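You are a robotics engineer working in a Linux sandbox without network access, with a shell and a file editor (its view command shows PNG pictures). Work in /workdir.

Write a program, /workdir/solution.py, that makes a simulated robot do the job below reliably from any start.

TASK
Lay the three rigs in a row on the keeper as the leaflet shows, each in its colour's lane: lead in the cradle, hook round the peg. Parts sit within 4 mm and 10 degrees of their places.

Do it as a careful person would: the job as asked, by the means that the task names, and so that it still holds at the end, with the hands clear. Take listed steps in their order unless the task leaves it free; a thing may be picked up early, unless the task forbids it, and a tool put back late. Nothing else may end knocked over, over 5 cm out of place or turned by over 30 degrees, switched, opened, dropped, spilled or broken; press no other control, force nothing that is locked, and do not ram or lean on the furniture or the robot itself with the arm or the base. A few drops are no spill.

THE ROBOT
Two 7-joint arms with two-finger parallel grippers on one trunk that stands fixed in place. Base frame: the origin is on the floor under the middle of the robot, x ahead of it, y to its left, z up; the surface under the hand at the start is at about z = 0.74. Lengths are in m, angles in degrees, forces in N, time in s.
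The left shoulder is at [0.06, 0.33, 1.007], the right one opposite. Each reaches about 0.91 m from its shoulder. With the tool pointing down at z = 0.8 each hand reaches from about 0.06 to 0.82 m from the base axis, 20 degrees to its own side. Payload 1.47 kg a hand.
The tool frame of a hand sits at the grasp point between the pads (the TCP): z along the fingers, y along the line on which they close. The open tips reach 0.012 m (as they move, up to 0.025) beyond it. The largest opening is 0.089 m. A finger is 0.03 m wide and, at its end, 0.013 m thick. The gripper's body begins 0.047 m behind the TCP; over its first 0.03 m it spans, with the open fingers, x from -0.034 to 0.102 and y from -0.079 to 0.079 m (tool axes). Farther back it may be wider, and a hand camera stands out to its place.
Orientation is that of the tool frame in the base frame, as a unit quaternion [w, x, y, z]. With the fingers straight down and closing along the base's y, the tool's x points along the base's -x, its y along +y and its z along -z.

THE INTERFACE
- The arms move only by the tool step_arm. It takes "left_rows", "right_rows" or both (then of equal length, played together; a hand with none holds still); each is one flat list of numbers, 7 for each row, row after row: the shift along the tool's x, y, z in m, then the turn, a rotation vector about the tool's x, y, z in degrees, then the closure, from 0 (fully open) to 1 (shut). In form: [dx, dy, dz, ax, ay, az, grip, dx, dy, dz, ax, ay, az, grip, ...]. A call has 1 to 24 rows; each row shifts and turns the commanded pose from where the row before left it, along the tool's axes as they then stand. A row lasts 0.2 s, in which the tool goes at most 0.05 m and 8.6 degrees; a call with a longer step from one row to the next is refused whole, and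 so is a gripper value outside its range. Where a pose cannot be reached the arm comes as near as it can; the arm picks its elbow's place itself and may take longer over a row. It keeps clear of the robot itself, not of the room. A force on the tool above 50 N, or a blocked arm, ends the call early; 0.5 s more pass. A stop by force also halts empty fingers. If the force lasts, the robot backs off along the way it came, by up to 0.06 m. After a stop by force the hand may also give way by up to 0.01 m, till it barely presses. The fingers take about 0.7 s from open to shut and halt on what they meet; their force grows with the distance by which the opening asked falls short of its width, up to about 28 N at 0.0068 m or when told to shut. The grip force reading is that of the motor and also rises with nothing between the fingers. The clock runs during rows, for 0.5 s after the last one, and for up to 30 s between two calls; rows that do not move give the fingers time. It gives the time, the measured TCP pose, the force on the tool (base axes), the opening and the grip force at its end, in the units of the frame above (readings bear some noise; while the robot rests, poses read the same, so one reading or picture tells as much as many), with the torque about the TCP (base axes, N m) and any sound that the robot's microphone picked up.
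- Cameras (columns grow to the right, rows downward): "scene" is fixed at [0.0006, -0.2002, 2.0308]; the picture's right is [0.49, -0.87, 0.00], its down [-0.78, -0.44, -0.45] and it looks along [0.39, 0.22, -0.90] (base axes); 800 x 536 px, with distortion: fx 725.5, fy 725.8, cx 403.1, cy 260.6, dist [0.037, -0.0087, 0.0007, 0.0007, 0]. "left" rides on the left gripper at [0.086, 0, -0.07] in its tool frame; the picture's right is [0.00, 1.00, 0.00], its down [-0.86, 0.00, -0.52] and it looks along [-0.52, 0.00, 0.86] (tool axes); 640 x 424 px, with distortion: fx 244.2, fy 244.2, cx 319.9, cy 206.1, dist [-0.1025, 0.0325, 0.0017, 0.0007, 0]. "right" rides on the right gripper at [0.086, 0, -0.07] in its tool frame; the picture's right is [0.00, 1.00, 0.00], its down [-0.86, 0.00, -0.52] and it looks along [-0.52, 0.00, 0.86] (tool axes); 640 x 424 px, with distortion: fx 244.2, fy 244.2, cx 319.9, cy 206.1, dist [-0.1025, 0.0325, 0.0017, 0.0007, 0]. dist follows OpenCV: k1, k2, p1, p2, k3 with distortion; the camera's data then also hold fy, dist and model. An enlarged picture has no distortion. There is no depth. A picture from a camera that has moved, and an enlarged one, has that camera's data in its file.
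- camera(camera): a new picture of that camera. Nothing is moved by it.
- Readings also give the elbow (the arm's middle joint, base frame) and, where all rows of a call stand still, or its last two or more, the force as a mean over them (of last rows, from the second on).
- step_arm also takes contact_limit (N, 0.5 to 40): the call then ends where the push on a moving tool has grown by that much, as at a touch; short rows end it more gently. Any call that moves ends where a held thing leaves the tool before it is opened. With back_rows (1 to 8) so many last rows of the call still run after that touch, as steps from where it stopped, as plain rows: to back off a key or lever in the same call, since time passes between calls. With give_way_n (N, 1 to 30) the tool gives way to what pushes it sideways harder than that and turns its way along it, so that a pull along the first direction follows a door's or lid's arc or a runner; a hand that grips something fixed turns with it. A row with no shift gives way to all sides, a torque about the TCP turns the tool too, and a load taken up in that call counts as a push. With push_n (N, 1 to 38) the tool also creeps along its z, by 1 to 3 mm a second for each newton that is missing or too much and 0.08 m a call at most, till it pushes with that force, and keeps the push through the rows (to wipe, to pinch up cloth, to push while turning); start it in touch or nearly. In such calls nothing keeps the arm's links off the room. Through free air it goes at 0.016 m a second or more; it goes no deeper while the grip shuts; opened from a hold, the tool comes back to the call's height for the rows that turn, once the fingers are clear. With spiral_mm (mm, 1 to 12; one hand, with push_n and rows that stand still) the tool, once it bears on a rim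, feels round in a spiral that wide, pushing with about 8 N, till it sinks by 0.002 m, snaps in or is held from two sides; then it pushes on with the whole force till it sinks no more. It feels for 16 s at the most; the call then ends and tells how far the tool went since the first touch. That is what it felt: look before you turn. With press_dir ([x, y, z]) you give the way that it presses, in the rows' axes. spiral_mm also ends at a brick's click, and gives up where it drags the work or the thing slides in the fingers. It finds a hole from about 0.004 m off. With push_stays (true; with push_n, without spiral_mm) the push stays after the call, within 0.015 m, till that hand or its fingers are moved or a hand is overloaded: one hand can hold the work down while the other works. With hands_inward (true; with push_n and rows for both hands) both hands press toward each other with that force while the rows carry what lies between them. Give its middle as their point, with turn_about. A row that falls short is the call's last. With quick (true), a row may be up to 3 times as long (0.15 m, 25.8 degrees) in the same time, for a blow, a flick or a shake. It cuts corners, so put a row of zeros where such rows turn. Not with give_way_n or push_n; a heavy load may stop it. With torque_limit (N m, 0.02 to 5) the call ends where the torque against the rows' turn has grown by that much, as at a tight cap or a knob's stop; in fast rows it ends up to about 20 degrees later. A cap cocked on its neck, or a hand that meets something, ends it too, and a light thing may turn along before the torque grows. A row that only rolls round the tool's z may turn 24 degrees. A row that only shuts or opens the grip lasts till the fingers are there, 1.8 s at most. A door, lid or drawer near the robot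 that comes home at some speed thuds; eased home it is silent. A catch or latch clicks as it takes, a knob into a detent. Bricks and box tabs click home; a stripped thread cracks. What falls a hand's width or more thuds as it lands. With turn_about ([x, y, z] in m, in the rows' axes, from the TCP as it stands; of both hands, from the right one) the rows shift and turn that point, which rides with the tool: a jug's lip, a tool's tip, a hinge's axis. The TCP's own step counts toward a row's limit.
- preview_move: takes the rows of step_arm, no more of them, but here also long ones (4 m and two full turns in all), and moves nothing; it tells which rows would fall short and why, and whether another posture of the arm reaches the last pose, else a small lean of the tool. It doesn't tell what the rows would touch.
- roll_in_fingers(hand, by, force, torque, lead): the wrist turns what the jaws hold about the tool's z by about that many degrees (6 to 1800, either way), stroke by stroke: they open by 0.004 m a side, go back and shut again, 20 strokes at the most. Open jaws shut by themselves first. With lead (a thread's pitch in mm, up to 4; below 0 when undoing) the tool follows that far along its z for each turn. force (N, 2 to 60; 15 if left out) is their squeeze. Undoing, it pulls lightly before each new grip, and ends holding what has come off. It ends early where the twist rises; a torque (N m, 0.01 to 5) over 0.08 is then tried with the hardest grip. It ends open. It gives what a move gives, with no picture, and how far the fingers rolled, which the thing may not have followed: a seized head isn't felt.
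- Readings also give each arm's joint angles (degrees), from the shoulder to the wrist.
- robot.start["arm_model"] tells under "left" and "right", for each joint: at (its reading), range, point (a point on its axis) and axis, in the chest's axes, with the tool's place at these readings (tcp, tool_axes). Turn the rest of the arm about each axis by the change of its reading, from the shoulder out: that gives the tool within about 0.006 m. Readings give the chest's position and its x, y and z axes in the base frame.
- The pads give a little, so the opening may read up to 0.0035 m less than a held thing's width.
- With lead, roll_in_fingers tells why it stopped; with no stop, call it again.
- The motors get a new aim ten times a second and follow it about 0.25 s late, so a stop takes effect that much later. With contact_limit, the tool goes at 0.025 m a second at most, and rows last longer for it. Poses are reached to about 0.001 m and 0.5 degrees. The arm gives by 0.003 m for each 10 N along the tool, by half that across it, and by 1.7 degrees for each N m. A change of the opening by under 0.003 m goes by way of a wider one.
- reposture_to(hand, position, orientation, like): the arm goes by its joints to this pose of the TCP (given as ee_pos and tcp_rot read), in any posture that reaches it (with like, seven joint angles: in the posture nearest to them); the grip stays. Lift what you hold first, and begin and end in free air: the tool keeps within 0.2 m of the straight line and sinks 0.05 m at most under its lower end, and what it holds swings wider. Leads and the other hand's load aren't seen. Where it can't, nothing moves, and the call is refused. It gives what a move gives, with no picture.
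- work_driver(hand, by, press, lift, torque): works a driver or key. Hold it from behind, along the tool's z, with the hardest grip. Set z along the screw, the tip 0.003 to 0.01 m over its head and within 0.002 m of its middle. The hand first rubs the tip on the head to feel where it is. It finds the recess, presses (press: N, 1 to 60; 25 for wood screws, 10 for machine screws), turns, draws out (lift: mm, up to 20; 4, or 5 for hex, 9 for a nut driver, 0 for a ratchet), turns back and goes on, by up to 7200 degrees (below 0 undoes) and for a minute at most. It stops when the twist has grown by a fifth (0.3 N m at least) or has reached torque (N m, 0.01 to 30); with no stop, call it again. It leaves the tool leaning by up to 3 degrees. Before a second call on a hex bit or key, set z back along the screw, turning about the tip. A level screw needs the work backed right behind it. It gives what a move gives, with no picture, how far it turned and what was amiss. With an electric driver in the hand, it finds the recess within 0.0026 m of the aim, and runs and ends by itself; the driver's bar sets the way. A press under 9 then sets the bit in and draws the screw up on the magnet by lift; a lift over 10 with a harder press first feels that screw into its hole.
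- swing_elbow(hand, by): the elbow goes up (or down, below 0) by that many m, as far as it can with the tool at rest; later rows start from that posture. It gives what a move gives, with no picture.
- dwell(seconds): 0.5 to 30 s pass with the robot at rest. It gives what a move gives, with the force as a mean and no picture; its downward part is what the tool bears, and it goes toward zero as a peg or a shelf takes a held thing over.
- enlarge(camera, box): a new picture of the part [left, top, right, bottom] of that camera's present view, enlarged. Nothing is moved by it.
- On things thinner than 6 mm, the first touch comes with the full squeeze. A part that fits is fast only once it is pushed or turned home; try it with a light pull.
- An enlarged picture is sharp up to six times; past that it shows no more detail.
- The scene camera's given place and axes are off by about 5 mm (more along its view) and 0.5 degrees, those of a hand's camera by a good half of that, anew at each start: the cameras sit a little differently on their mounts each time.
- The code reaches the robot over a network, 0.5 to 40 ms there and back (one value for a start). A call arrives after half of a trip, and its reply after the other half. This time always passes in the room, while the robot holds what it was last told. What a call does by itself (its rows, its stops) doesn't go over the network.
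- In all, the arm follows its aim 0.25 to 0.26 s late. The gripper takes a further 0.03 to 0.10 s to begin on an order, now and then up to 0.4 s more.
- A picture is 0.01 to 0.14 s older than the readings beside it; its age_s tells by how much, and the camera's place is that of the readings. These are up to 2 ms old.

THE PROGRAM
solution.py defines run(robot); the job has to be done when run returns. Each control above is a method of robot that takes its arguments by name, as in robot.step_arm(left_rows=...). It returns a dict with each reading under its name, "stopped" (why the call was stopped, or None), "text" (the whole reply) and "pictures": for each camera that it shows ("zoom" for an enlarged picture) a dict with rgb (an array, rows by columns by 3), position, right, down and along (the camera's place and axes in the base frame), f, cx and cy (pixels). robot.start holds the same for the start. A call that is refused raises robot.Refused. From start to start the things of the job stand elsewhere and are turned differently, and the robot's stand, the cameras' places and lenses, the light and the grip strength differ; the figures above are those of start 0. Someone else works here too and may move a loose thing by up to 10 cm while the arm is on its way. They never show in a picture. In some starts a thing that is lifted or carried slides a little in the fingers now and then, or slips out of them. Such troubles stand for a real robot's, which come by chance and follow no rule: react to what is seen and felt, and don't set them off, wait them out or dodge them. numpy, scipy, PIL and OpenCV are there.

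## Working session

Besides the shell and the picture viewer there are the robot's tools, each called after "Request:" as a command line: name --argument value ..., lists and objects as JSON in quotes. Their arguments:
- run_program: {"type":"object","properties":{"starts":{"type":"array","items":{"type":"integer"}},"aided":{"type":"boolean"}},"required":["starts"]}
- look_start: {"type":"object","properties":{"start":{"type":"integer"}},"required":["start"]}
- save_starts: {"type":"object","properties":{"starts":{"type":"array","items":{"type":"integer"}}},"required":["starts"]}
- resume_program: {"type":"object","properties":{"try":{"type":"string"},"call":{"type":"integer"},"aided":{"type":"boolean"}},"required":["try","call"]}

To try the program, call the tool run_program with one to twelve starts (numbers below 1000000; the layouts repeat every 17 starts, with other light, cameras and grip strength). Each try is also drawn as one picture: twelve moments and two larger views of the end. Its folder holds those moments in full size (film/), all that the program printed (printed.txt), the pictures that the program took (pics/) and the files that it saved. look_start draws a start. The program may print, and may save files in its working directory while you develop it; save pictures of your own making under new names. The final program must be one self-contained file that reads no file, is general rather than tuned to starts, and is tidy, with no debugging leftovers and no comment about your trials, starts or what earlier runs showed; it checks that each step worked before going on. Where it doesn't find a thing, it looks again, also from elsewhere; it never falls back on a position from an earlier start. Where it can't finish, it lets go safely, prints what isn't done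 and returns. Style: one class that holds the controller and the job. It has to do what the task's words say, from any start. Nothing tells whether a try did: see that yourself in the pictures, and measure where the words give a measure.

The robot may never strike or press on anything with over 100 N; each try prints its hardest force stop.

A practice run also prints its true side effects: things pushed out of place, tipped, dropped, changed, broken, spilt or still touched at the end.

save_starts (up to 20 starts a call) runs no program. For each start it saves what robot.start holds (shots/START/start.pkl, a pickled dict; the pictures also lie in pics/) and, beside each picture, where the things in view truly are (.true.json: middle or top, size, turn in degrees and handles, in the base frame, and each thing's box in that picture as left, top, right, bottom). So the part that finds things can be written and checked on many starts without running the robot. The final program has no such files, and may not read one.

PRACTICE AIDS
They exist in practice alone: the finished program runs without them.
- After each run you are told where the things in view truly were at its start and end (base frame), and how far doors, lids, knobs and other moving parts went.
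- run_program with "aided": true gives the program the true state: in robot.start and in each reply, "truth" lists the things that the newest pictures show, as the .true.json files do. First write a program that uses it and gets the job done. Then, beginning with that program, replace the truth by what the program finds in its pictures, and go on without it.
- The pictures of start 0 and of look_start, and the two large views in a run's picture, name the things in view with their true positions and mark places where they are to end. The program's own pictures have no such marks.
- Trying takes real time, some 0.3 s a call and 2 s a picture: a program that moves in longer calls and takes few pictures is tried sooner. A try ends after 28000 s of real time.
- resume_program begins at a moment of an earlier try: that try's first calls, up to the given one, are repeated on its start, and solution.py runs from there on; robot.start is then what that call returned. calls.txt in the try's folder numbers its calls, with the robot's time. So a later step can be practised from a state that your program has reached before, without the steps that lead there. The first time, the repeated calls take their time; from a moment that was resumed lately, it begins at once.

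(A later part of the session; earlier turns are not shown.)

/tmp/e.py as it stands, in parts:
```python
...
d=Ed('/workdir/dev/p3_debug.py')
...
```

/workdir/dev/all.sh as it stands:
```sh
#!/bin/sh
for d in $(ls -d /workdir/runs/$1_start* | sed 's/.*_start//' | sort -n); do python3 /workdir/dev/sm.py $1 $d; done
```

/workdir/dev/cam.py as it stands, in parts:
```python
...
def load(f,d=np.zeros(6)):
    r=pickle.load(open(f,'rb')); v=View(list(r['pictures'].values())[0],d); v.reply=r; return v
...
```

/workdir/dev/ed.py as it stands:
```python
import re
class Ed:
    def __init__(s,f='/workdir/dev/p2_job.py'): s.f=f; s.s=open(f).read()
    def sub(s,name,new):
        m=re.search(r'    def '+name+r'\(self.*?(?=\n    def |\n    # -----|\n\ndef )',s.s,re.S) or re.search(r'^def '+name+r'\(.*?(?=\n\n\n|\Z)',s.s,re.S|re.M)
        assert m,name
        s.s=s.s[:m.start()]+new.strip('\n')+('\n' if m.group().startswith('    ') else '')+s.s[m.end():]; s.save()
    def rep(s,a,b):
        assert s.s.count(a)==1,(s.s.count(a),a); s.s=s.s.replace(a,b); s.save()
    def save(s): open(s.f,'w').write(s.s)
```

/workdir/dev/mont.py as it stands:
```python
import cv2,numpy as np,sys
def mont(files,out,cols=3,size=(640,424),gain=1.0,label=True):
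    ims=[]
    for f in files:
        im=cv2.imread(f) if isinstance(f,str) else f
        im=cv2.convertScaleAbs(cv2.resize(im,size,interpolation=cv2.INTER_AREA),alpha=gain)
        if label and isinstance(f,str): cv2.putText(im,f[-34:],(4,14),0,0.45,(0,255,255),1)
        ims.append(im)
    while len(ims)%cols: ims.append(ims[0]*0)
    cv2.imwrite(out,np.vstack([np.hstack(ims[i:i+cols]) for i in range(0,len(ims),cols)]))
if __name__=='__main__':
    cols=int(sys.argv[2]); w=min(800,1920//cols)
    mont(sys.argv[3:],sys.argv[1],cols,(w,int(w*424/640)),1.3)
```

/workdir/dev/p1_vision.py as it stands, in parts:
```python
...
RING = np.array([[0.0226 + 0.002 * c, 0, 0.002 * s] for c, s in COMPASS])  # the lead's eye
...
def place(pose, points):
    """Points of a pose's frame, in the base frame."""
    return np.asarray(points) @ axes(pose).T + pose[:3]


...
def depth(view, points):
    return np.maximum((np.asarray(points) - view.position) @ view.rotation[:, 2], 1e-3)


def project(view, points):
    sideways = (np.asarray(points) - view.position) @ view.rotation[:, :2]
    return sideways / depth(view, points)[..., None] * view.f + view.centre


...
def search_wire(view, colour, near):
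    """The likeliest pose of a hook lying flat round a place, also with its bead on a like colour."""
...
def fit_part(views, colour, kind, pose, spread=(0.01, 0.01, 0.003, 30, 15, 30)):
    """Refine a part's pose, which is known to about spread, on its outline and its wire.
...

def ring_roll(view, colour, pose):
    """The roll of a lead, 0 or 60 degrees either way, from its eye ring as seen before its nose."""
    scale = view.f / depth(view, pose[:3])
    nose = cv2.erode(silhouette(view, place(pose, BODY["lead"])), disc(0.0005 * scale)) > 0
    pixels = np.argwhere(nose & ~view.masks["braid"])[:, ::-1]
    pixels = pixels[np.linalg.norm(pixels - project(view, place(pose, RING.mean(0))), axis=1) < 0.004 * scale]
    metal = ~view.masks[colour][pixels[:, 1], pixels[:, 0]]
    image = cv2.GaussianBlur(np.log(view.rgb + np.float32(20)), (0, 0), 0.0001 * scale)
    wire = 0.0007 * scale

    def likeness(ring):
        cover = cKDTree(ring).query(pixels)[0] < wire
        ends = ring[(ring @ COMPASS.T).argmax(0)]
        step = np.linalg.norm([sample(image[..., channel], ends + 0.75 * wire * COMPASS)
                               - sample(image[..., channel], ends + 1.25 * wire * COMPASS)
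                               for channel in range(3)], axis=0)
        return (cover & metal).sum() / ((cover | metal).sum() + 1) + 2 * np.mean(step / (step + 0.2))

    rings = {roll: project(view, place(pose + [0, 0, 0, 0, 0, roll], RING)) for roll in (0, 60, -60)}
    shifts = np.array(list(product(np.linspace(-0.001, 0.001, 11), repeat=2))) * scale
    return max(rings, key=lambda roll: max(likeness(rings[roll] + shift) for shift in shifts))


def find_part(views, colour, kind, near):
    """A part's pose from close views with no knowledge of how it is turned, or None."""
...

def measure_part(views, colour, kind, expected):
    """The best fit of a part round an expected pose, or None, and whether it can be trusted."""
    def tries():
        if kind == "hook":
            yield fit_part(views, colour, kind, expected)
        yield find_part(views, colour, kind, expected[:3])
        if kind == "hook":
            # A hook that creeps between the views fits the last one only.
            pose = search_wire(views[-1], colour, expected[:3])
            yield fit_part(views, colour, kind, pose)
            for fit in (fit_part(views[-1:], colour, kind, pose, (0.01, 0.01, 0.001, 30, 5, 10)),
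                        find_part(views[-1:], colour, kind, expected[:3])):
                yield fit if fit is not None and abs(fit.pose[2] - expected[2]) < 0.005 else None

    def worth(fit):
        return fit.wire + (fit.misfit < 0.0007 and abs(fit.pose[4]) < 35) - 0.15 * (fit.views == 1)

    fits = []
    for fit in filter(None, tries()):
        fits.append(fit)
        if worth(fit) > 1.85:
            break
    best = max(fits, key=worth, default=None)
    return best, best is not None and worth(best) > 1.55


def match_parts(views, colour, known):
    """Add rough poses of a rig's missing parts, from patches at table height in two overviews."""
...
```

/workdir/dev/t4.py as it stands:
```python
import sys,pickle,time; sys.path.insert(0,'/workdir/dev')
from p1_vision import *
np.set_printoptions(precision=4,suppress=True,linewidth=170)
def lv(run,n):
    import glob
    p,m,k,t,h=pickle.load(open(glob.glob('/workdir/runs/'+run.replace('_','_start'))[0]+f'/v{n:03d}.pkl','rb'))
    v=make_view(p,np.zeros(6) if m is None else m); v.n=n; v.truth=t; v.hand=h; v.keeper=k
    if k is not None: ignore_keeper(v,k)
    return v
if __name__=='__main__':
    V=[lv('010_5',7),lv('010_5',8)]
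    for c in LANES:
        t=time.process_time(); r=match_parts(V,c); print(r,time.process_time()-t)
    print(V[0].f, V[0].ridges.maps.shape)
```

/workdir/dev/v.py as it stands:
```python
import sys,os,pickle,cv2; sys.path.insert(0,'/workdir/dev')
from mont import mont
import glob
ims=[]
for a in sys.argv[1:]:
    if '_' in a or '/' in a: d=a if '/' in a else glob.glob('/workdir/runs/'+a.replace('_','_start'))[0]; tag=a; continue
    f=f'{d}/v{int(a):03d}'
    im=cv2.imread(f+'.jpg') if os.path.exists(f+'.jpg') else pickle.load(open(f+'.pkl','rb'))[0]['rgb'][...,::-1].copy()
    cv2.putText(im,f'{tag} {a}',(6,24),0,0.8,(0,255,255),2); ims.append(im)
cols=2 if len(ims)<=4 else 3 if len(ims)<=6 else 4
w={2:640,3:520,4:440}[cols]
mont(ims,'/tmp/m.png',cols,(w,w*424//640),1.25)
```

View /workdir/start0/pics/000_scene.png

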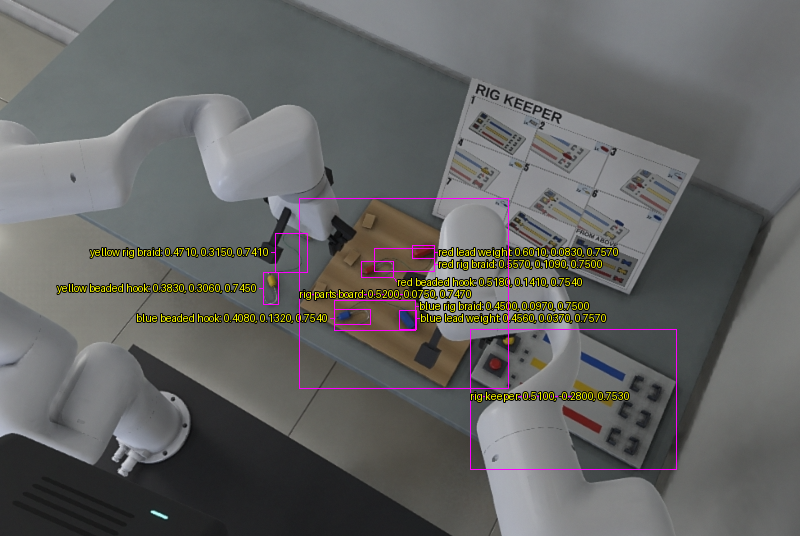

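```bash
cd /workdir; dev/all.sh 017; cat dev/lg.sh; cat dev/t7.py; cat dev/t9.py | head -30
```

```text
4: cal-right |25 survey:r |33 fetch:rh SIDE(v10) shift |62 fetch:rh |118 lead:r ring60/t60 shift |151 fetch:rh |201 lead:r ring0/t0 ok[89 t0] |242 hook:r ok[89 t0] |283 survey:y |291 fetch:yh |351 lead:y ring60/t60 shift |386 fetch:yh |440 lead:y ring0/t0 ok[90 t0] |483 hook:y ok[91 t0] |521 survey:b |529 fetch:bh |586 lead:b ring0/t60 ok[90 t60] |628 hook:b ok[89 t0] BAD(v73)[89 t0] ok[89 t0] ok[90 t0] BAD(v82)[91 t0] ok[90 t60] ok[89 t0] |727 survey:r |736 lead:r ring0/t15 BAD(v96)[91 t26] |773 lead:r MISS(v99) |791 lead:r MISS(v101) |808 fetch:rh MISS(v103) |829 fetch:rh MISS(v105) |846 fetch:rl MISS(v107) |867 fetch:rl MISS(v109) |884 fetch:rh MISS(v111) |904 fetch:rh MISS(v113) |922 fetch:rh MISS(v115) |940 fetch:rh MISS(v117) |958 fetch:rh MISS(v119) |975 fetch:rl MISS(v121) |995 fetch:rl SLIP MISS(v123) |1009 fetch:rh MISS(v125) |1027 fetch:rh MISS(v127) |1045 fetch:rh MISS(v129) |1061 fetch:rh SLIP MISS(v131) |1077 fetch:rh MISS(v133) |1096 fetch:rl SLIP MISS(v135) |1113 fetch:rl MISS(v137) |1131 fetch:rh MISS(v139) |1152 fetch:rh MISS(v141) |1170 fetch:rh MISS(v143) |1189 fetch:rh MISS(v145) |1207 fetch:rh MISS(v147) |1225 fetch:rl MISS(v149) |1245 fetch:rl MISS(v151) |1263 fetch:rh MISS(v153) |1283 fetch:rh MISS(v155) |1301 hook:y if self.state['clock'] > CAP: raise TimeoutError TimeoutError END 1302
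5: cal-right |26 survey:r |34 fetch:rh |93 lead:r ring0/t180 ok[92 t180] |134 hook:r ok[89 t0] |174 survey:y |183 fetch:yh SIDE(v27) shift |212 fetch:yh |265 lead:y ring0/t0 SLIP shift |296 survey:y |304 lead:y STOP:the arm was blocked; t ring60/t58 shift |334 fetch:yh |386 lead:y ring0/t0 ok[89 t0] |423 hook:y ok[90 t0] |461 survey:b |469 fetch:bh |527 lead:b ring60/t120 shift |558 fetch:bh |607 lead:b shift SLIP |630 survey:b |636 lead:b ring60/t60 shift |668 fetch:bh |723 lead:b ring0/t0 ok[91 t0] |760 hook:b roll_over |779 hook:b MISS(v89) |794 hook:b MISS(v91) |806 hook:b MISS(v93) |818 hook:b MISS(v95) |829 hook:b MISS(v97) |841 hook:b MISS(v99) |852 hook:b MISS(v101) |864 fetch:bh MISS(v103) |875 fetch:bh MISS(v105) |887 fetch:bh MISS(v107) |898 fetch:bh MISS(v109) |910 fetch:bl MISS(v111) |933 fetch:bl SLIP MISS(v113) |947 fetch:bh MISS(v115) |965 fetch:bh MISS(v117) |977 fetch:bh MISS(v119) |988 fetch:bh MISS(v121) |1000 fetch:bh MISS(v123) |1012 fetch:bl MISS(v125) |1035 fetch:bl MISS(v127) |1053 fetch:bh MISS(v129) |1070 fetch:bh MISS(v131) ok[90 t180] ok[90 t180] ok[87 t0] ok[89 t0] ok[91 t0] ok[89 t0] BAD(v146)[-61 t15] |1144 hook:b EXAM-NONE(v151) |1162 survey:b |1170 hook:b MISS(v155) |1188 hook:b MISS(v157) |1200 hook:b MISS(v159) |1212 hook:b MISS(v161) |1223 hook:b MISS(v163) |1235 hook:b MISS(v165) |1246 hook:b MISS(v167) |1259 fetch:bh MISS(v169) |1270 fetch:bh MISS(v171) |1282 fetch:bh MISS(v173) |1294 fetch:bh MISS(v175) |1306 fetch:bl if self.state['clock'] > CAP: raise TimeoutError TimeoutError END 1313
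7: cal-right |25 survey:r |34 fetch:rh |87 lead:r ring0/t0 BAD(v18)[90 t10] |132 lead:r SLIP MISS(v21) |145 lead:r MISS(v23) |169 fetch:rh STOP:the arm was blocked (f |228 lead:r ring-60/t60 shift |261 fetch:rh |311 lead:r ring60/t120 shift |342 fetch:rh |393 lead:r ring0/t180 ok[88 t180] |433 hook:r ok[91 t0] |478 survey:y |486 fetch:yh |545 lead:y SHORT8 MISS(v59) |567 lead:y shift |592 lead:y ring0/t0 ok[87 t0] |631 hook:y MISS(v72) |663 hook:y MISS(v74) |683 hook:y SIDE(v76) shift |711 hook:y roll_over |727 hook:y roll_over |746 hook:y ok[89 t0] |785 survey:b |792 fetch:bh |844 lead:b ring0/t4 ok[89 t0] |882 hook:b ok[89 t0] ok[88 t180] ok[90 t0] ok[87 t0] ok[89 t0] ok[89 t0] ok[89 t0] END 976
16: cal-right |26 survey:r ONLY(lead) |61 fetch:rl |110 fetch:rh |160 lead:r ring0/t7 BAD(v29)[90 t14] |198 lead:r MISS(v32) |212 lead:r MISS(v34) |231 fetch:rh |279 lead:r ring0/t0 ok[90 t0] |316 hook:r roll_over |338 hook:r roll_over |357 hook:r ok[90 t0] |398 survey:y |405 fetch:yh |466 lead:y ring0/t0 ok[90 t0] |504 hook:y ok[91 t0] |542 survey:b |551 fetch:bh |611 lead:b ring0/t180 ok[90 t180] |651 hook:b ok[92 t0] ok[90 t0] ok[90 t0] ok[90 t0] ok[91 t0] ok[89 t180] ok[92 t0] END 745
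#!/bin/sh
# usage: lg.sh run start from to
awk -v a=${3:-0} -v b=${4:-99999} '$1+0>=a && $1+0<=b' /workdir/runs/$1_start$2/log.txt | grep -v -E '^ *[0-9.]+ +(feel|examine|in_hand|put_down|survey|calibrate|follow_keeper|land|hoist) |-> (True|None)$|^ *[0-9.]+ +-> \[[^]]*\]$' | sed -E 's/ +/ /g; s/0\.([0-9]{3,4})/.\1/g; s/the force on the tool/touch/; s/follow right/fol/; s/^ *([0-9]+)\.[0-9] /\1 /; s/pick right (hook|lead) .*/pick \1/' | cut -c1-${W:-150}
from t4 import *
import re,glob,p1_vision
from mont import mont
ims=[]
for f in sorted(glob.glob('/workdir/runs/'+sys.argv[1]+'_*/log.txt')):
    run=f.split('/')[-2].replace('_start','_')
    for m in re.finditer(r'fit \[(\d+)\] (\w+) lead \[([^]]*)\] m([\d.]+).* t(\d+)',open(f).read()):
        pose=np.array(m[3].split(),float); v=lv(run,int(m[1]))
        if abs(pose[5])>12 or abs(pose[4])>15 or depth(v,pose[:3])>0.14: continue
        r=ring_roll(v,m[2],pose); print(run,m[1],m[2],'t',m[5],'->',r,ring_roll.s)
        im=v.rgb[...,::-1].copy(); c=project(v,place(pose,RING.mean(0))); s=v.f/depth(v,pose[:3])*0.006
        k=100/s; M=np.array([[k,0,100-k*c[0]],[0,k,100-k*c[1]]]); im=cv2.warpAffine(im,M,(200,200),flags=cv2.INTER_CUBIC)
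        for u in (project(v,place(pose+[0,0,0,0,0,r],RING))-c)*k+100: cv2.circle(im,tuple(int(x) for x in u),1,(0,255,255),-1)
        ims.append(im)
mont(ims,'/tmp/m.png',8,(200,200),1.25)
import sys,pickle,numpy as np
sys.path.insert(0,'/workdir')
src=open('/workdir/dev/p1_vision.py').read()+open('/workdir/dev/p2_job.py').read(); exec(src)
np.set_printoptions(precision=3,suppress=True,linewidth=170)
def job(s):
    st=pickle.load(open(f'/workdir/shots/{s}/start.pkl','rb')); return RigJob(SimpleNamespace(start=st))
if __name__=='__main__':
    j=job(7); print(np.array(j.model['right']['point'])+j.chest, np.array(j.model['right']['axis']), j.model['right']['at'])
    for p in ([.34,-.26,.87],[.30,-.395,.77],[.30,-.395,1.05],[.30,-.18,.77],[.45,-.395,.77],[.45,-.395,.88],[.44,-.375,1.05],[.49,-.37,.78],[.51,-.39,1.05],[.56,-.395,.77],[.66,-.38,.77],[.66,-.39,1.05]):
        o=[]
        for s in (-60,-45,-30,-15,0,15,30,45,60):
            q,h=j.posture('right',np.r_[p,90,0,0],s); o.append(f'{h[1]*1000:5.0f}')
        print(p,' '.join(o),'J2',j.posture('right',np.r_[p,90,0,0],0)[0][1].round())
```

```bash
cd /workdir; grep -h -A8 -E "check \w+ hook" runs/017_start*/log.txt | grep -E " fit .* hook " | sed -E 's/ +/ /g; s/0\.([0-9]{3,4})/.\1/g' | cut -c1-130; python3 dev/v.py 017_4 73 82 65 017_5 89 017_7 72 017_16 29
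```

```text
 398.5 fit [52, 53] red hook [.2955 -.2314 .7594 89.3 -0.6 -3.1] m0.25 w0.91 TRUE [ .2958 -.2322 .759 ] 90 t0
 541.5 fit [69, 70] yellow hook [.3509 -.2319 .7597 90.6 0.5 -3.9] m0.29 w0.82 TRUE [ .351 -.2324 .759 ] 91 t0
 541.5 fit [69, 70] yellow hook [.3509 -.2319 .7597 90.6 0.6 -4.0] m0.29 w0.82 TRUE [ .351 -.2324 .759 ] 91 t0
 541.5 fit [69, 70] yellow hook [.3523 -.2320 .7605 50.7 -3.3 170.1] m2.01 w0.65 TRUE [ .351 -.2324 .759 ] 91 t0
 541.5 fit [70] yellow hook [.3514 -.2317 .7604 50.1 -5.9 165.4] m1.83 w0.77 TRUE [ .351 -.2324 .759 ] 91 t0
 541.5 fit [70] yellow hook [.3503 -.2312 .7614 91.5 -3.2 -8.0] m0.17 w0.91 TRUE [ .351 -.2324 .759 ] 91 t0
 693.9 fit [86, 87] blue hook [.4065 -.2311 .7605 91.8 0.2 -3.5] m0.19 w0.82 TRUE [ .4062 -.2325 .759 ] 92 t0
 693.9 fit [86, 87] blue hook [.4065 -.2311 .7605 91.8 0.2 -3.6] m0.20 w0.82 TRUE [ .4062 -.2325 .759 ] 92 t0
 693.9 fit [86, 87] blue hook [.4135 -.2035 .7571 280.0 3.7 -14.6] minf w0.63 TRUE [ .4062 -.2325 .759 ] 92 t0
 693.9 fit [87] blue hook [.4088 -.2292 .7582 307.6 39.8 10.8] m1.48 w0.57 TRUE [ .4062 -.2325 .759 ] 92 t0
 693.9 fit [87] blue hook [.4060 -.2308 .7615 92.4 -2.1 -14.4] m0.11 w0.91 TRUE [ .4062 -.2325 .759 ] 92 t0
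 711.8 fit [90, 91] red hook [.2955 -.2313 .7599 89.4 -1.3 -3.1] m0.22 w0.91 TRUE [ .2958 -.2322 .759 ] 90 t0
 728.4 fit [94, 95] yellow hook [.3509 -.2316 .7601 90.6 -0.3 -4.2] m0.26 w0.86 TRUE [ .351 -.2324 .759 ] 91 t0
 744.9 fit [98, 99] blue hook [.4064 -.2312 .7602 91.6 -0.2 -4.6] m0.21 w0.77 TRUE [ .4062 -.2325 .759 ] 92 t0
 744.9 fit [98, 99] blue hook [.4064 -.2312 .7603 91.6 -0.2 -4.7] m0.20 w0.77 TRUE [ .4062 -.2325 .759 ] 92 t0
 744.9 fit [98, 99] blue hook [.4068 -.2312 .7608 49.8 -4.4 169.9] m1.88 w0.50 TRUE [ .4062 -.2325 .759 ] 92 t0
 744.9 fit [99] blue hook [.4063 -.2310 .7611 52.1 -13.4 160.8] m2.03 w0.73 TRUE [ .4062 -.2325 .759 ] 92 t0
 744.9 fit [99] blue hook [.4058 -.2306 .7620 92.8 -4.6 -11.0] m0.11 w0.91 TRUE [ .4062 -.2325 .759 ] 92 t0
 283.2 fit [31, 32] red hook [.2995 -.1771 .7592 89.6 -1.0 -4.6] m0.41 w0.77 TRUE [ .2986 -.177 .759 ] 89 t0
 283.2 fit [31, 32] red hook [.2995 -.1771 .7592 89.6 -0.9 -4.7] m0.41 w0.77 TRUE [ .2986 -.177 .759 ] 89 t0
 283.2 fit [31, 32] red hook [.3008 -.1774 .7601 49.8 -0.9 174.7] m2.09 w0.76 TRUE [ .2986 -.177 .759 ] 89 t0
 283.2 fit [32] red hook [.3000 -.1775 .7598 48.9 -3.4 170.7] m2.08 w0.82 TRUE [ .2986 -.177 .759 ] 89 t0
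 283.2 fit [32] red hook [.2992 -.1771 .7601 89.6 -0.7 -15.0] m0.31 w1.00 TRUE [ .2986 -.177 .759 ] 89 t0
 520.9 fit [55, 56] yellow hook [.3546 -.1775 .7604 91.2 -1.0 -3.1] m0.33 w0.68 TRUE [ .353 -.1774 .759 ] 91 t0
 520.9 fit [55, 56] yellow hook [.3546 -.1775 .7605 91.2 -0.9 -3.1] m0.33 w0.68 TRUE [ .353 -.1774 .759 ] 91 t0
 520.9 fit [55, 56] yellow hook [.3559 -.1776 .7616 51.1 -0.8 175.7] m1.83 w0.66 TRUE [ .353 -.1774 .759 ] 91 t0
 520.9 fit [56] yellow hook [.3546 -.1775 .7613 49.8 -4.6 171.6] m1.96 w0.79 TRUE [ .353 -.1774 .759 ] 91 t0
 520.9 fit [56] yellow hook [.3546 -.1786 .7586 91.6 -7.1 -114.9] m0.12 w0.76 TRUE [ .353 -.1774 .759 ] 91 t0
 668.0 fit [72, 73] blue hook [.4085 -.1757 .7604 88.6 1.4 -4.8] m0.30 w0.77 TRUE [ .4076 -.176 .759 ] 89 t0
 668.0 fit [72, 73] blue hook [.4085 -.1757 .7605 88.6 1.4 -4.8] m0.29 w0.77 TRUE [ .4076 -.176 .759 ] 89 t0
 668.0 fit [72, 73] blue hook [.4092 -.1740 .7633 290.8 40.2 24.8] m0.84 w0.35 TRUE [ .4076 -.176 .759 ] 89 t0
 668.0 fit [73] blue hook [.4097 -.1740 .7606 303.8 40.2 28.5] m0.81 w0.66 TRUE [ .4076 -.176 .759 ] 89 t0
 668.0 fit [73] blue hook [.4072 -.1739 .7663 75.2 51.9 -124.0] m0.21 w0.84 TRUE [ .4076 -.176 .759 ] 89 t0
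 686.9 fit [77, 78] red hook [.2994 -.1769 .7596 89.6 -1.8 -3.0] m0.40 w0.91 TRUE [ .2986 -.177 .759 ] 89 t0
 702.5 fit [81, 82] yellow hook [.3546 -.1776 .7602 91.2 -0.6 -2.6] m0.34 w0.64 TRUE [ .354 -.1774 .759 ] 91 t0
 702.5 fit [81, 82] yellow hook [.3546 -.1776 .7602 91.2 -0.6 -2.6] m0.34 w0.64 TRUE [ .354 -.1774 .759 ] 91 t0
 702.5 fit [81, 82] yellow hook [.3559 -.1776 .7616 50.8 -0.3 174.6] m1.87 w0.67 TRUE [ .354 -.1774 .759 ] 91 t0
 702.5 fit [82] yellow hook [.3557 -.1779 .7612 51.6 -4.2 170.6] m1.77 w0.81 TRUE [ .354 -.1774 .759 ] 91 t0
 702.5 fit [82] yellow hook [.3548 -.1790 .7575 91.2 -2.5 -114.7] m0.09 w0.80 TRUE [ .354 -.1774 .759 ] 91 t0
 726.8 fit [86, 87] blue hook [.4087 -.1760 .7597 88.8 2.5 -4.9] m0.32 w0.73 TRUE [ .4076 -.176 .759 ] 89 t0
 726.8 fit [86, 87] blue hook [.4086 -.1765 .7586 90.1 0.1 174.3] m0.23 w0.59 TRUE [ .4076 -.176 .759 ] 89 t0
 726.8 fit [86, 87] blue hook [.4095 -.1736 .7650 296.4 41.1 23.6] m1.32 w0.50 TRUE [ .4076 -.176 .759 ] 89 t0
 726.8 fit [87] blue hook [.4091 -.1731 .7635 302.6 39.2 29.9] m0.78 w0.49 TRUE [ .4076 -.176 .759 ] 89 t0
 726.8 fit [87] blue hook [.4072 -.1739 .7657 74.9 52.4 -124.8] m0.20 w0.79 TRUE [ .4076 -.176 .759 ] 89 t0
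 173.5 fit [22, 23] red hook [.2975 -.2269 .7597 88.9 1.9 -5.0] m0.19 w0.86 TRUE [ .2976 -.226 .759 ] 89 t0
 460.8 fit [54, 55] yellow hook [.3530 -.2271 .7591 90.2 -0.6 -6.0] m0.18 w0.86 TRUE [ .3538 -.2262 .759 ] 90 t0
1105.3 fit [137, 138] red hook [.2965 -.2251 .7599 87.6 1.2 -6.5] m0.18 w0.86 TRUE [ .2972 -.2237 .759 ] 87 t0
1122.2 fit [141, 142] yellow hook [.3520 -.2266 .7601 90.4 0.6 -5.2] m0.21 w0.82 TRUE [ .352 -.2264 .759 ] 91 t0
1122.2 fit [141, 142] yellow hook [.3520 -.2266 .7602 90.4 0.7 -5.2] m0.21 w0.82 TRUE [ .352 -.2264 .759 ] 91 t0
1122.2 fit [141, 142] yellow hook [.3530 -.2267 .7607 50.1 -1.7 171.5] m1.77 w0.68 TRUE [ .352 -.2264 .759 ] 91 t0
1122.2 fit [142] yellow hook [.3530 -.2270 .7604 51.5 -7.2 166.5] m1.81 w0.77 TRUE [ .352 -.2264 .759 ] 91 t0
1122.2 fit [142] yellow hook [.3517 -.2264 .7609 90.9 -1.1 -19.1] m0.17 w0.91 TRUE [ .352 -.2264 .759 ] 91 t0
1141.7 fit [145, 146] blue hook [.4045 -.2141 .7880 84.3 45.6 -5.8] m0.00 w0.73 TRUE [ .4599 -.289 .749 ] -61 t15
1141.7 fit [145, 146] blue hook [.4045 -.2252 .7565 42.1 -13.2 172.5] minf w0.61 TRUE [ .4599 -.289 .749 ] -61 t15
1141.7 fit [146] blue hook [.4003 -.2231 .7588 36.4 -15.5 169.5] m0.00 w0.81 TRUE [ .4599 -.289 .749 ] -61 t15
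 478.3 fit [51, 52] red hook [.4469 -.1754 .7595 90.1 0.9 -3.4] m0.36 w0.82 TRUE [ .447 -.1764 .759 ] 91 t0
 478.3 fit [51, 52] red hook [.4469 -.1754 .7595 90.1 1.0 -3.5] m0.37 w0.82 TRUE [ .447 -.1764 .759 ] 91 t0
 478.3 fit [51, 52] red hook [.4483 -.1755 .7608 50.5 -1.7 172.1] m1.84 w0.66 TRUE [ .447 -.1764 .759 ] 91 t0
 478.3 fit [52] red hook [.4478 -.1757 .7606 50.4 -4.5 165.8] m1.89 w0.80 TRUE [ .447 -.1764 .759 ] 91 t0
 478.3 fit [52] red hook [.4462 -.1749 .7617 91.2 -4.3 -3.9] m0.34 w0.91 TRUE [ .447 -.1764 .759 ] 91 t0
 784.7 fit [84, 85] yellow hook [.5007 -.1759 .7588 88.3 0.1 -2.2] m0.28 w0.86 TRUE [ .5016 -.177 .759 ] 89 t0
 921.2 fit [101, 102] blue hook [.5570 -.1752 .7606 89.4 0.1 -3.7] m0.26 w0.77 TRUE [ .5576 -.177 .759 ] 89 t0
 921.2 fit [101, 102] blue hook [.5570 -.1752 .7606 89.4 0.2 -3.7] m0.26 w0.77 TRUE [ .5576 -.177 .759 ] 89 t0
 921.2 fit [101, 102] blue hook [.5576 -.1752 .7611 48.1 -1.9 174.5] m1.79 w0.71 TRUE [ .5576 -.177 .759 ] 89 t0
 921.2 fit [102] blue hook [.5572 -.1753 .7607 47.1 -2.5 167.5] m1.77 w0.80 TRUE [ .5576 -.177 .759 ] 89 t0
 921.2 fit [102] blue hook [.5565 -.1749 .7623 90.6 -4.0 -7.0] m0.12 w0.91 TRUE [ .5576 -.177 .759 ] 89 t0
 942.5 fit [105, 106] red hook [.4471 -.1754 .7597 89.8 0.1 -4.3] m0.32 w0.86 TRUE [ .4468 -.1762 .759 ] 90 t0
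 957.8 fit [109, 110] yellow hook [.5008 -.1757 .7592 88.3 -0.7 -2.1] m0.28 w0.86 TRUE [ .5016 -.177 .759 ] 89 t0
 975.6 fit [113, 114] blue hook [.5570 -.1754 .7602 89.3 1.1 -4.7] m0.28 w0.82 TRUE [ .5576 -.177 .759 ] 89 t0
 975.6 fit [113, 114] blue hook [.5570 -.1754 .7601 89.3 1.2 -4.8] m0.28 w0.82 TRUE [ .5576 -.177 .759 ] 89 t0
 975.6 fit [113, 114] blue hook [.5576 -.1755 .7608 48.3 -1.1 172.9] m1.73 w0.67 TRUE [ .5576 -.177 .759 ] 89 t0
 975.6 fit [114] blue hook [.5569 -.1755 .7607 47.2 -2.6 169.0] m1.74 w0.62 TRUE [ .5576 -.177 .759 ] 89 t0
 975.6 fit [114] blue hook [.5562 -.1748 .7627 90.9 -5.0 -7.3] m0.14 w0.95 TRUE [ .5576 -.177 .759 ] 89 t0
```

View /tmp/m.png

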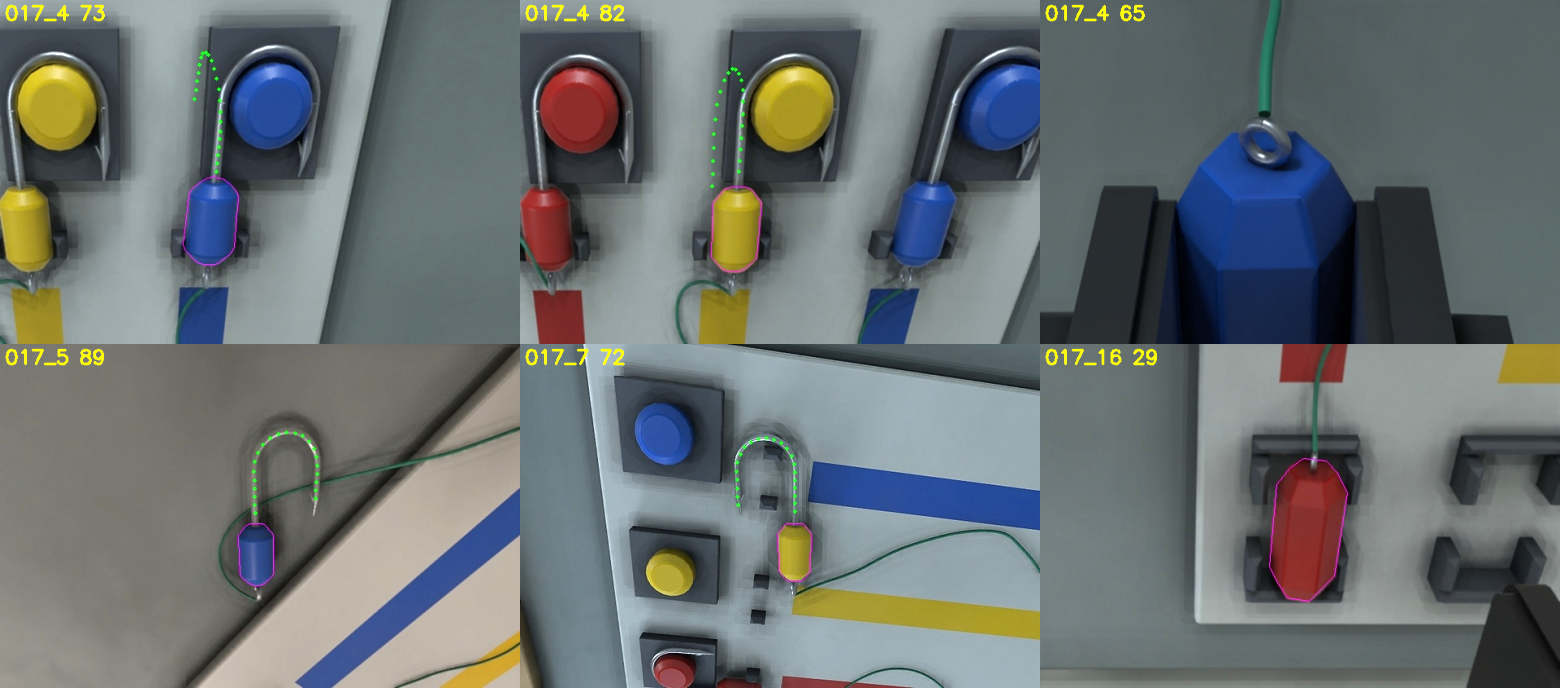

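```bash
cd /workdir; python3 dev/t9.py | tail -12; grep -h -E "blocked| cr 0.0[6-9]| cr 0.1" runs/017_start*/log.txt | sed -E 's/ +/ /g' | cut -c1-170 | head -30; W=150 dev/lg.sh 017 7 169 215
```

```text
[0.34, -0.26, 0.87]  -632  -580  -533  -492  -453  -411  -362  -292  -152 J2 -31.0
[0.3, -0.395, 0.77]  -532  -491  -460  -434  -409  -382  -351  -313  -254 J2 -24.0
[0.3, -0.395, 1.05]  -601  -630  -576  -471  -382  -289  -168  -106  -410 J2 -45.0
[0.3, -0.18, 0.77]  -522  -490  -467  -447  -429  -410  -390  -363  -325 J2 -15.0
[0.45, -0.395, 0.77]  -397  -416  -427  -435  -441  -448  -455  -465  -483 J2 5.0
[0.45, -0.395, 0.88]  -510  -477  -457  -442  -429  -416  -401  -379  -341 J2 -10.0
[0.44, -0.375, 1.05]  -589  -532  -485  -453  -424  -395  -359  -300  -205 J2 -19.0
[0.49, -0.37, 0.78]  -357  -392  -412  -426  -438  -450  -464  -482  -513 J2 9.0
[0.51, -0.39, 1.05]  -476  -457  -447  -439  -433  -426  -419  -408  -386 J2 -5.0
[0.56, -0.395, 0.77]  -291  -351  -392  -423  -449  -474  -502  -534  -574 J2 21.0
[0.66, -0.38, 0.77]  -271  -326  -373  -413  -448  -480  -511  -540  -563 J2 37.0
[0.66, -0.39, 1.05]  -352  -383  -408  -429  -448  -465  -480  -493  -502 J2 28.0
 222.8 travel right None [0.4896 -0.3782 0.7835 94.9 -0.3 -1.4] off [0.5 0. 0.3] F [0.4, -0.3, -0.7] w 0.0184 J3 21.5 cr 0.078
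 338.5 follow right None [0.3454 -0.2636 0.8762 89.8 0.4 0.4] off [-0.2 0.8 -0.6] F [-0.3, -1.1, -0.5] w 0.0139 J3 -8.0 cr 0.095
 355.9 follow right None [0.4988 -0.4011 0.8063 149.5 -0.0 0.4] off [-1.6 -1.6 -1.2] F [-0.1, -0.3, 0.3] w 0.0887 J3 2.8 cr 0.068
 443.5 travel right None [0.4628 -0.3998 0.8838 99.7 -0.1 0.1] off [-0. -0.2 -0.2] F [-0.4, -0.1, 0.3] w 0.0889 J3 -13.5 cr 0.063
 447.2 follow right None [0.4617 -0.3993 0.8839 99.7 0.0 0.0] off [-0.4 1. -0.1] F [-0.5, 0.1, 0.2] w 0.0889 J3 -13.2 cr 0.063
 462.0 travel right None [0.4947 -0.3798 0.7841 96.9 0.4 -0.8] off [-0.2 0.3 -0.1] F [0.4, 0.4, -0.3] w 0.0181 J3 20.5 cr 0.080
 609.5 travel right None [0.5126 -0.3649 0.7847 72.2 1.5 -2.2] off [0.1 0. 0.1] F [-0.9, -0.5, 0.7] w 0.0182 J3 23.7 cr 0.083
 305.1 travel right the arm was blocked; t [0.4456 -0.4286 1.0411 104.2 -12.3 -2.8] off [-49. 25.9 157.1] F [-0.4, -0.5, 0.1] w 0.0888 J3 -6.5 cr 0.000
 127.0 follow right None [0.4763 -0.3690 0.8842 89.8 -0.2 -0.1] off [-0.4 -0.2 0.2] F [0.1, 0.1, -0.1] w 0.0886 J3 -26.5 cr 0.067
 144.9 follow right the held thing left th [0.4481 -0.3981 0.7708 89.7 0.2 9.4] off [ -6.3 -0.2 -33.1] F [0.8, -0.3, 1.4] w 0.0237 J3 -5.2 cr 0.061
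 157.0 follow right None [0.4440 -0.4020 0.7756 88.9 0.8 3.1] off [ 0.3 0.6 -0.2] F [-0.2, -0.1, 0.1] w 0.0256 J3 -0.8 cr 0.062
 159.3 follow right the force on the tool [0.4438 -0.4026 0.7620 88.8 0.8 3.0] off [1.2 0.4 6.2] F [-0.4, -0.8, -0.3] w 0.0256 J3 -0.8 cr 0.064
 160.0 follow right None [0.4439 -0.4029 0.7616 88.9 0.9 3.2] off [ 0.1 -0.3 2.1] F [1.4, 0.0, 3.6] w 0.026 J3 -0.8 cr 0.064
 161.8 follow right None [0.4439 -0.4029 0.7615 88.8 0.8 2.9] off [ 0.1 -0.3 -0.5] F [1.3, -0.9, 3.7] w 0.026 J3 -0.9 cr 0.064
 162.5 follow right None [0.4438 -0.4028 0.7615 88.7 0.8 2.9] off [-0.1 0.1 -0.6] F [3.1, -1.0, 1.2] w 0.026 J3 -0.9 cr 0.064
 203.6 travel right the arm was blocked (f [0.4418 -0.3756 1.0537 89.8 -0.1 -0.2] off [-1.3 -1.7 2.7] F [-0.5, -1.0, -1.4] w 0.0139 J3 -16.5 cr 0.076
 415.9 follow right None [0.4428 -0.3870 0.8071 88.9 0.2 -0.3] off [-0.2 0. -0.6] F [-0.2, 0.6, -0.6] w 0.0183 J3 -29.5 cr 0.063
 425.6 follow right None [0.4427 -0.3973 0.8098 88.1 0.0 0.3] off [-0.3 -0.2 0.7] F [-0.1, 0.1, -0.3] w 0.0244 J3 -29.8 cr 0.063
 429.4 follow right None [0.4743 -0.3666 0.8840 88.9 -0.2 -0.1] off [0.3 0. 0. ] F [0.7, 0.5, -0.7] w 0.0887 J3 -26.2 cr 0.067
 952.1 follow right None [0.4684 -0.3668 0.8842 88.9 0.1 0.2] off [-0.6 -0.8 0.2] F [-0.2, 0.4, -0.2] w 0.0888 J3 -25.6 cr 0.069
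169 fol None [.4455 -.4017 .8054 88.7 0.8 2.8] off [-0.2 0.3 -6.1] F [0.0, 0.9, -0.2] w .0246 J3 -0.7 cr .059
169 -> None 0
169 -> False
169 fetch red hook
179 fit [24, 25] red hook [.5255 -.2449 .7572 67.8 -1.8 12.5] m0.23 w0.71 TRUE [ .526 -.2447 .757 ] 67 t14
179 fit [24, 25] red hook [.5255 -.2449 .7572 67.8 -1.8 12.5] m0.23 w0.71 TRUE [ .526 -.2447 .757 ] 67 t14
179 fit [24, 25] red hook [.5255 -.2449 .7572 67.8 -1.8 12.5] m0.23 w0.71 TRUE [ .526 -.2447 .757 ] 67 t14
179 fit [25] red hook [.5256 -.2442 .7588 68.0 -5.5 14.2] m0.26 w0.71 TRUE [ .526 -.2447 .757 ] 67 t14
179 fit [25] red hook [.5256 -.2443 .7585 68.0 -5.6 14.1] m0.24 w0.71 TRUE [ .526 -.2447 .757 ] 67 t14
179 pick hook
185 fol touch [.5262 -.2405 .7547 68.1 -0.8 6.8] off [-0.8 -0.4 1.3] F [-0.5, -0.5, 0.8] w .0222 J3 -18.8 cr .000
187 -> [-.0045 .0000 .0022 0.0 -0.7 5.3] 0
187 layout right [.4428 -.3979 .7587 88.9 2.0 3.0] way 92 [ .653 -.405 0.74 ]
203 travel right the arm was blocked (f [.4418 -.3756 1.0537 89.8 -0.1 -0.2] off [-1.3 -1.7 2.7] F [-0.5, -1.0, -1.4] w .0139 J3 -16.5 cr .076
206 follow_keeper
207 keeper 26 [.5004 -.2784 .7517 -1.2 0.0 0.0] [-0.7 -2.3 -1.4] [-0.24 -0.04 0.15] 0.30 [.507, -0.28, .753]
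207 layout right [.4428 -.3979 .7587 88.9 2.0 3.0] way 92 [ .649 -.406 0.74 ]
```

```bash
cd /workdir; grep -h -i -E "block" runs/01[1-7]_start*/calls.txt | cut -c1-300 | head; ls runs/017_start7 | grep -v -E '^v[0-9]'; awk '$0 ~ /19[0-9]\.|20[0-5]\./' runs/017_start7/calls.txt | head -12 | cut -c1-250
```

```text
calls.txt
film
film.png
log.txt
pics
printed.txt
solution.py
147 190.9 s reposture_to
148 193.6 s step_arm
149 195.0 s reposture_to
150 199.7 s step_arm
151 201.3 s reposture_to
152 203.6 s reposture_to
```

```bash
cd /workdir/dev; cp p2_job.py p2_c5.py; cp p1_vision.py p1_c5.py; cat > /tmp/e1.py <<'EOF'
import sys; sys.path.insert(0,'/workdir/dev')
from ed import Ed
v=Ed('/workdir/dev/p1_vision.py')
v.sub('measure_part','''
def measure_part(views, colour, kind, expected):
    """The best fit of a part round an expected pose, or None, and whether it can be trusted."""
    def worth(fit):
        return fit.wire + (fit.misfit < 0.0007 and abs(fit.pose[4]) < 35) - 0.15 * (fit.views == 1)

    def tries():
        if kind == "hook":
            yield fit_part(views, colour, kind, expected)
        yield find_part(views, colour, kind, expected[:3])
        if kind == "hook":
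            pose = search_wire(views[-1], colour, expected[:3])
            yield fit_part(views, colour, kind, pose)
            if max(map(worth, fits)) < 1.55:
                # A hook that creeps between the views fits the last one only.
                for fit in (fit_part(views[-1:], colour, kind, pose, (0.01, 0.01, 0.001, 30, 5, 10)),
                            find_part(views[-1:], colour, kind, expected[:3])):
                    yield fit if fit is not None and abs(fit.pose[2] - expected[2]) < 0.005 else None

    fits = []
    for fit in filter(None, tries()):
        fits.append(fit)
        if worth(fit) > 1.8:
            break
    best = max(fits, key=worth, default=None)
    return best, best is not None and worth(best) > 1.55
''')
v.rep('''    metal = ~view.masks[colour][pixels[:, 1], pixels[:, 0]]
    image = cv2.GaussianBlur(np.log(view.rgb + np.float32(20)), (0, 0), 0.0001 * scale)
''','''    image = cv2.GaussianBlur(np.log(view.rgb + np.float32(20)), (0, 0), 0.0001 * scale)
    tint = np.ptp(image, axis=2)
    metal = tint[pixels[:, 1], pixels[:, 0]] < 0.6 * np.median(tint[nose])
''')
v.rep('def ring_roll(view, colour, pose):','def ring_roll(view, pose):')
v.rep('''    return max(rings, key=lambda roll: max(likeness(rings[roll] + shift) for shift in shifts))''','''    return max(rings, key=lambda roll: max(likeness(rings[roll] + shift) for shift in shifts))''')
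EOF
python3 /tmp/e1.py; cat > t7.py <<'EOF'
from t4 import *
import re,glob,p1_vision,p1_c5
from mont import mont
ims=[];n=0
for f in sorted(glob.glob('/workdir/runs/'+sys.argv[1]+'_*/log.txt')):
    run=f.split('/')[-2].replace('_start','_'); txt=open(f).read()
    for m in re.finditer(r'fit \[(\d+)\] (\w+) lead \[([^]]*)\] m([\d.]+).* t(\d+)',txt):
        pose=np.array(m[3].split(),float); k=int(m[1])
        if f'RING {k+1} ' in txt: k+=1
        v=lv(run,k)
        if abs(pose[5])>12 or abs(pose[4])>15 or depth(v,pose[:3])>0.14: continue
        r=ring_roll(v,pose); r0=p1_c5.ring_roll(v,m[2],pose); t=int(m[5]); good=(min(t,180-t)<20)==(r==0); n+=1
        if not good or r!=r0: print(run,k,m[2],'t',m[5],'->',r,'old',r0)
        im=v.rgb[...,::-1].copy(); c=project(v,place(pose,RING.mean(0))); s=v.f/depth(v,pose[:3])*0.006
        k=100/s; M=np.array([[k,0,100-k*c[0]],[0,k,100-k*c[1]]]); im=cv2.warpAffine(im,M,(200,200),flags=cv2.INTER_CUBIC)
        for u in (project(v,place(pose+[0,0,0,0,0,r],RING))-c)*k+100: cv2.circle(im,tuple(int(x) for x in u),1,(0,255,255),-1)
        ims.append(im)
print(n); mont(ims,'/tmp/m.png',10,(150,150),1.25)
EOF
python3 t7.py '01[3-7]'
```

```text
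017_4 65 blue t 60 -> 60 old 0
41
```

```bash
cd /workdir; python3 - <<'EOF'
import json,glob,numpy as np
for s in range(17):
    f=sorted(glob.glob(f'shots/{s}/pics/*scene*.true.json'))
    t=json.load(open(f[0])); t=t['things'] if isinstance(t,dict) else t
    d={x['name']:x for x in t}
    k=np.array(d['rig keeper']['centre']) if 'rig keeper' in d else None
    b=d.get('rig parts board')
    o=[f"{n.split()[0][0]}{n.split()[1][0]}({x['centre'][0]-k[0]:+.2f},{x['centre'][1]-k[1]:+.2f})" for n,x in d.items() if 'hook' in n or 'lead' in n] if k is not None else []
    print(s,k[:2] if k is not None else None,'board',(np.array(b['centre'])-k)[:2].round(2) if b and k is not None else None,' '.join(o))
print(b)
EOF
```

```text
0 [ 0.51 -0.28] board [0.01 0.36] rb(+0.01,+0.42) rl(+0.09,+0.36) yb(-0.13,+0.59) yl(+0.02,+0.58) bb(-0.10,+0.41) bl(-0.05,+0.32)
1 [ 0.51 -0.33] board [0.01 0.36] rb(-0.03,+0.58) rl(+0.20,+0.51) yb(-0.16,+0.43) yl(+0.05,+0.55) bb(-0.01,+0.24) bl(-0.15,+0.32)
2 [ 0.36 -0.38] board [0.01 0.38] rb(+0.15,+0.27) rl(+0.20,+0.45) yb(-0.01,+0.41) yl(-0.00,+0.27) bb(+0.20,+0.52) bl(+0.17,+0.35)
3 [ 0.46 -0.28] board [0.05 0.36] rb(+0.16,+0.53) rl(+0.21,+0.38) yb(-0.13,+0.36) yl(+0.01,+0.32) bb(-0.07,+0.35) bl(-0.05,+0.32)
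4 [ 0.36 -0.28] board [0.01 0.36] rb(+0.16,+0.40) rl(+0.20,+0.25) yb(-0.15,+0.42) yl(-0.01,+0.53) bb(-0.06,+0.45) bl(-0.01,+0.35)
5 [ 0.36 -0.33] board [-0.02  0.4 ] rb(+0.02,+0.48) rl(+0.09,+0.36) yb(-0.01,+0.57) yl(+0.17,+0.46) bb(-0.07,+0.48) bl(-0.01,+0.35)
6 [ 0.36 -0.28] board [-0.    0.38] rb(+0.24,+0.29) rl(+0.20,+0.42) yb(-0.09,+0.49) yl(-0.08,+0.37) bb(+0.03,+0.38) bl(-0.05,+0.32)
7 [ 0.51 -0.28] board [0.03 0.38] rb(+0.03,+0.45) rl(+0.09,+0.37) yb(-0.17,+0.48) yl(-0.07,+0.38) bb(-0.05,+0.46) bl(-0.05,+0.32)
8 [ 0.46 -0.28] board [0.01 0.38] rb(+0.01,+0.42) rl(+0.09,+0.37) yb(+0.17,+0.49) yl(+0.02,+0.48) bb(-0.08,+0.48) bl(-0.01,+0.35)
9 [ 0.51 -0.33] board [0.07 0.38] rb(+0.02,+0.48) rl(+0.09,+0.36) yb(-0.10,+0.48) yl(-0.11,+0.34) bb(+0.06,+0.59) bl(+0.10,+0.46)
10 [ 0.51 -0.28] board [0.05 0.36] rb(-0.09,+0.29) rl(+0.11,+0.26) yb(-0.16,+0.47) yl(-0.12,+0.34) bb(+0.15,+0.54) bl(-0.02,+0.55)
11 [ 0.36 -0.33] board [0.04 0.35] rb(+0.21,+0.43) rl(+0.12,+0.22) yb(-0.11,+0.40) yl(-0.07,+0.26) bb(-0.07,+0.37) bl(-0.01,+0.35)
12 [ 0.41 -0.28] board [0.02 0.4 ] rb(+0.15,+0.23) rl(+0.01,+0.27) yb(-0.03,+0.47) yl(+0.01,+0.32) bb(-0.05,+0.45) bl(-0.05,+0.32)
13 [ 0.51 -0.28] board [-0.    0.37] rb(+0.10,+0.49) rl(+0.09,+0.37) yb(-0.02,+0.42) yl(-0.10,+0.25) bb(-0.05,+0.45) bl(-0.01,+0.35)
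14 [ 0.56 -0.33] board [0.02 0.35] rb(+0.21,+0.29) rl(+0.15,+0.26) yb(-0.01,+0.42) yl(-0.10,+0.25) bb(-0.06,+0.56) bl(-0.16,+0.47)
15 [ 0.46 -0.28] board [0.04 0.4 ] rb(+0.22,+0.43) rl(+0.19,+0.30) yb(-0.15,+0.50) yl(-0.12,+0.34) bb(-0.03,+0.56) bl(-0.12,+0.42)
16 [ 0.36 -0.33] board [-0.01  0.35] rb(+0.02,+0.48) rl(+0.09,+0.37) yb(+0.04,+0.54) yl(+0.14,+0.39) bb(-0.10,+0.42) bl(-0.05,+0.32)
{'name': 'rig parts board', 'centre': [0.351, 0.023, 0.747], 'size': [0.32, 0.28, 0.015], 'yaw': -91.0, 'tilt': 0, 'foot_top_z': [0.74, 0.755], 'box': [248, 316, 573, 479]}
```

Request:
look_start --start 1

```text
clock: 0.0
left_ee_pos: [0.4522, 0.6653, 0.9846]
left_tcp_rot: [0.0, 0.0, 1.0, 0.0]
left_contact_force: [0.1, 0.1, 0.9]
left_ft_torque: [0.02, 0.0, 0.0]
left_width: 0.0891
left_finger_force: 0.0
left_joint angles: [-37.1, 8.2, -3.6, 104.0, 0.6, 67.7, 139.1]
left_elbow: [0.1328, 0.3888, 1.2854]
right_ee_pos: [0.5025, -0.2881, 1.0259]
right_tcp_rot: [0.0, 0.0, 1.0, 0.0]
right_contact_force: [0.2, 0.6, 1.2]
right_ft_torque: [-0.01, -0.05, 0.01]
right_width: 0.089
right_finger_force: 0.0
right_joint angles: [71.7, -14.4, -60.1, 114.2, -13.0, 73.5, -163.9]
right_elbow: [0.0837, -0.3908, 1.2957]
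chest position: [0.0001, 0.0001, 1.0071]
chest axes: [[1.0, 0.0004, 0.0], [-0.0004, 1.0, 0.0], [0.0, 0.0, 1.0]]
pictures: runs/018_start1/pics/000_scene.png, runs/018_start1/pics/000_right.png, runs/018_start1/pics/000_left.png
```

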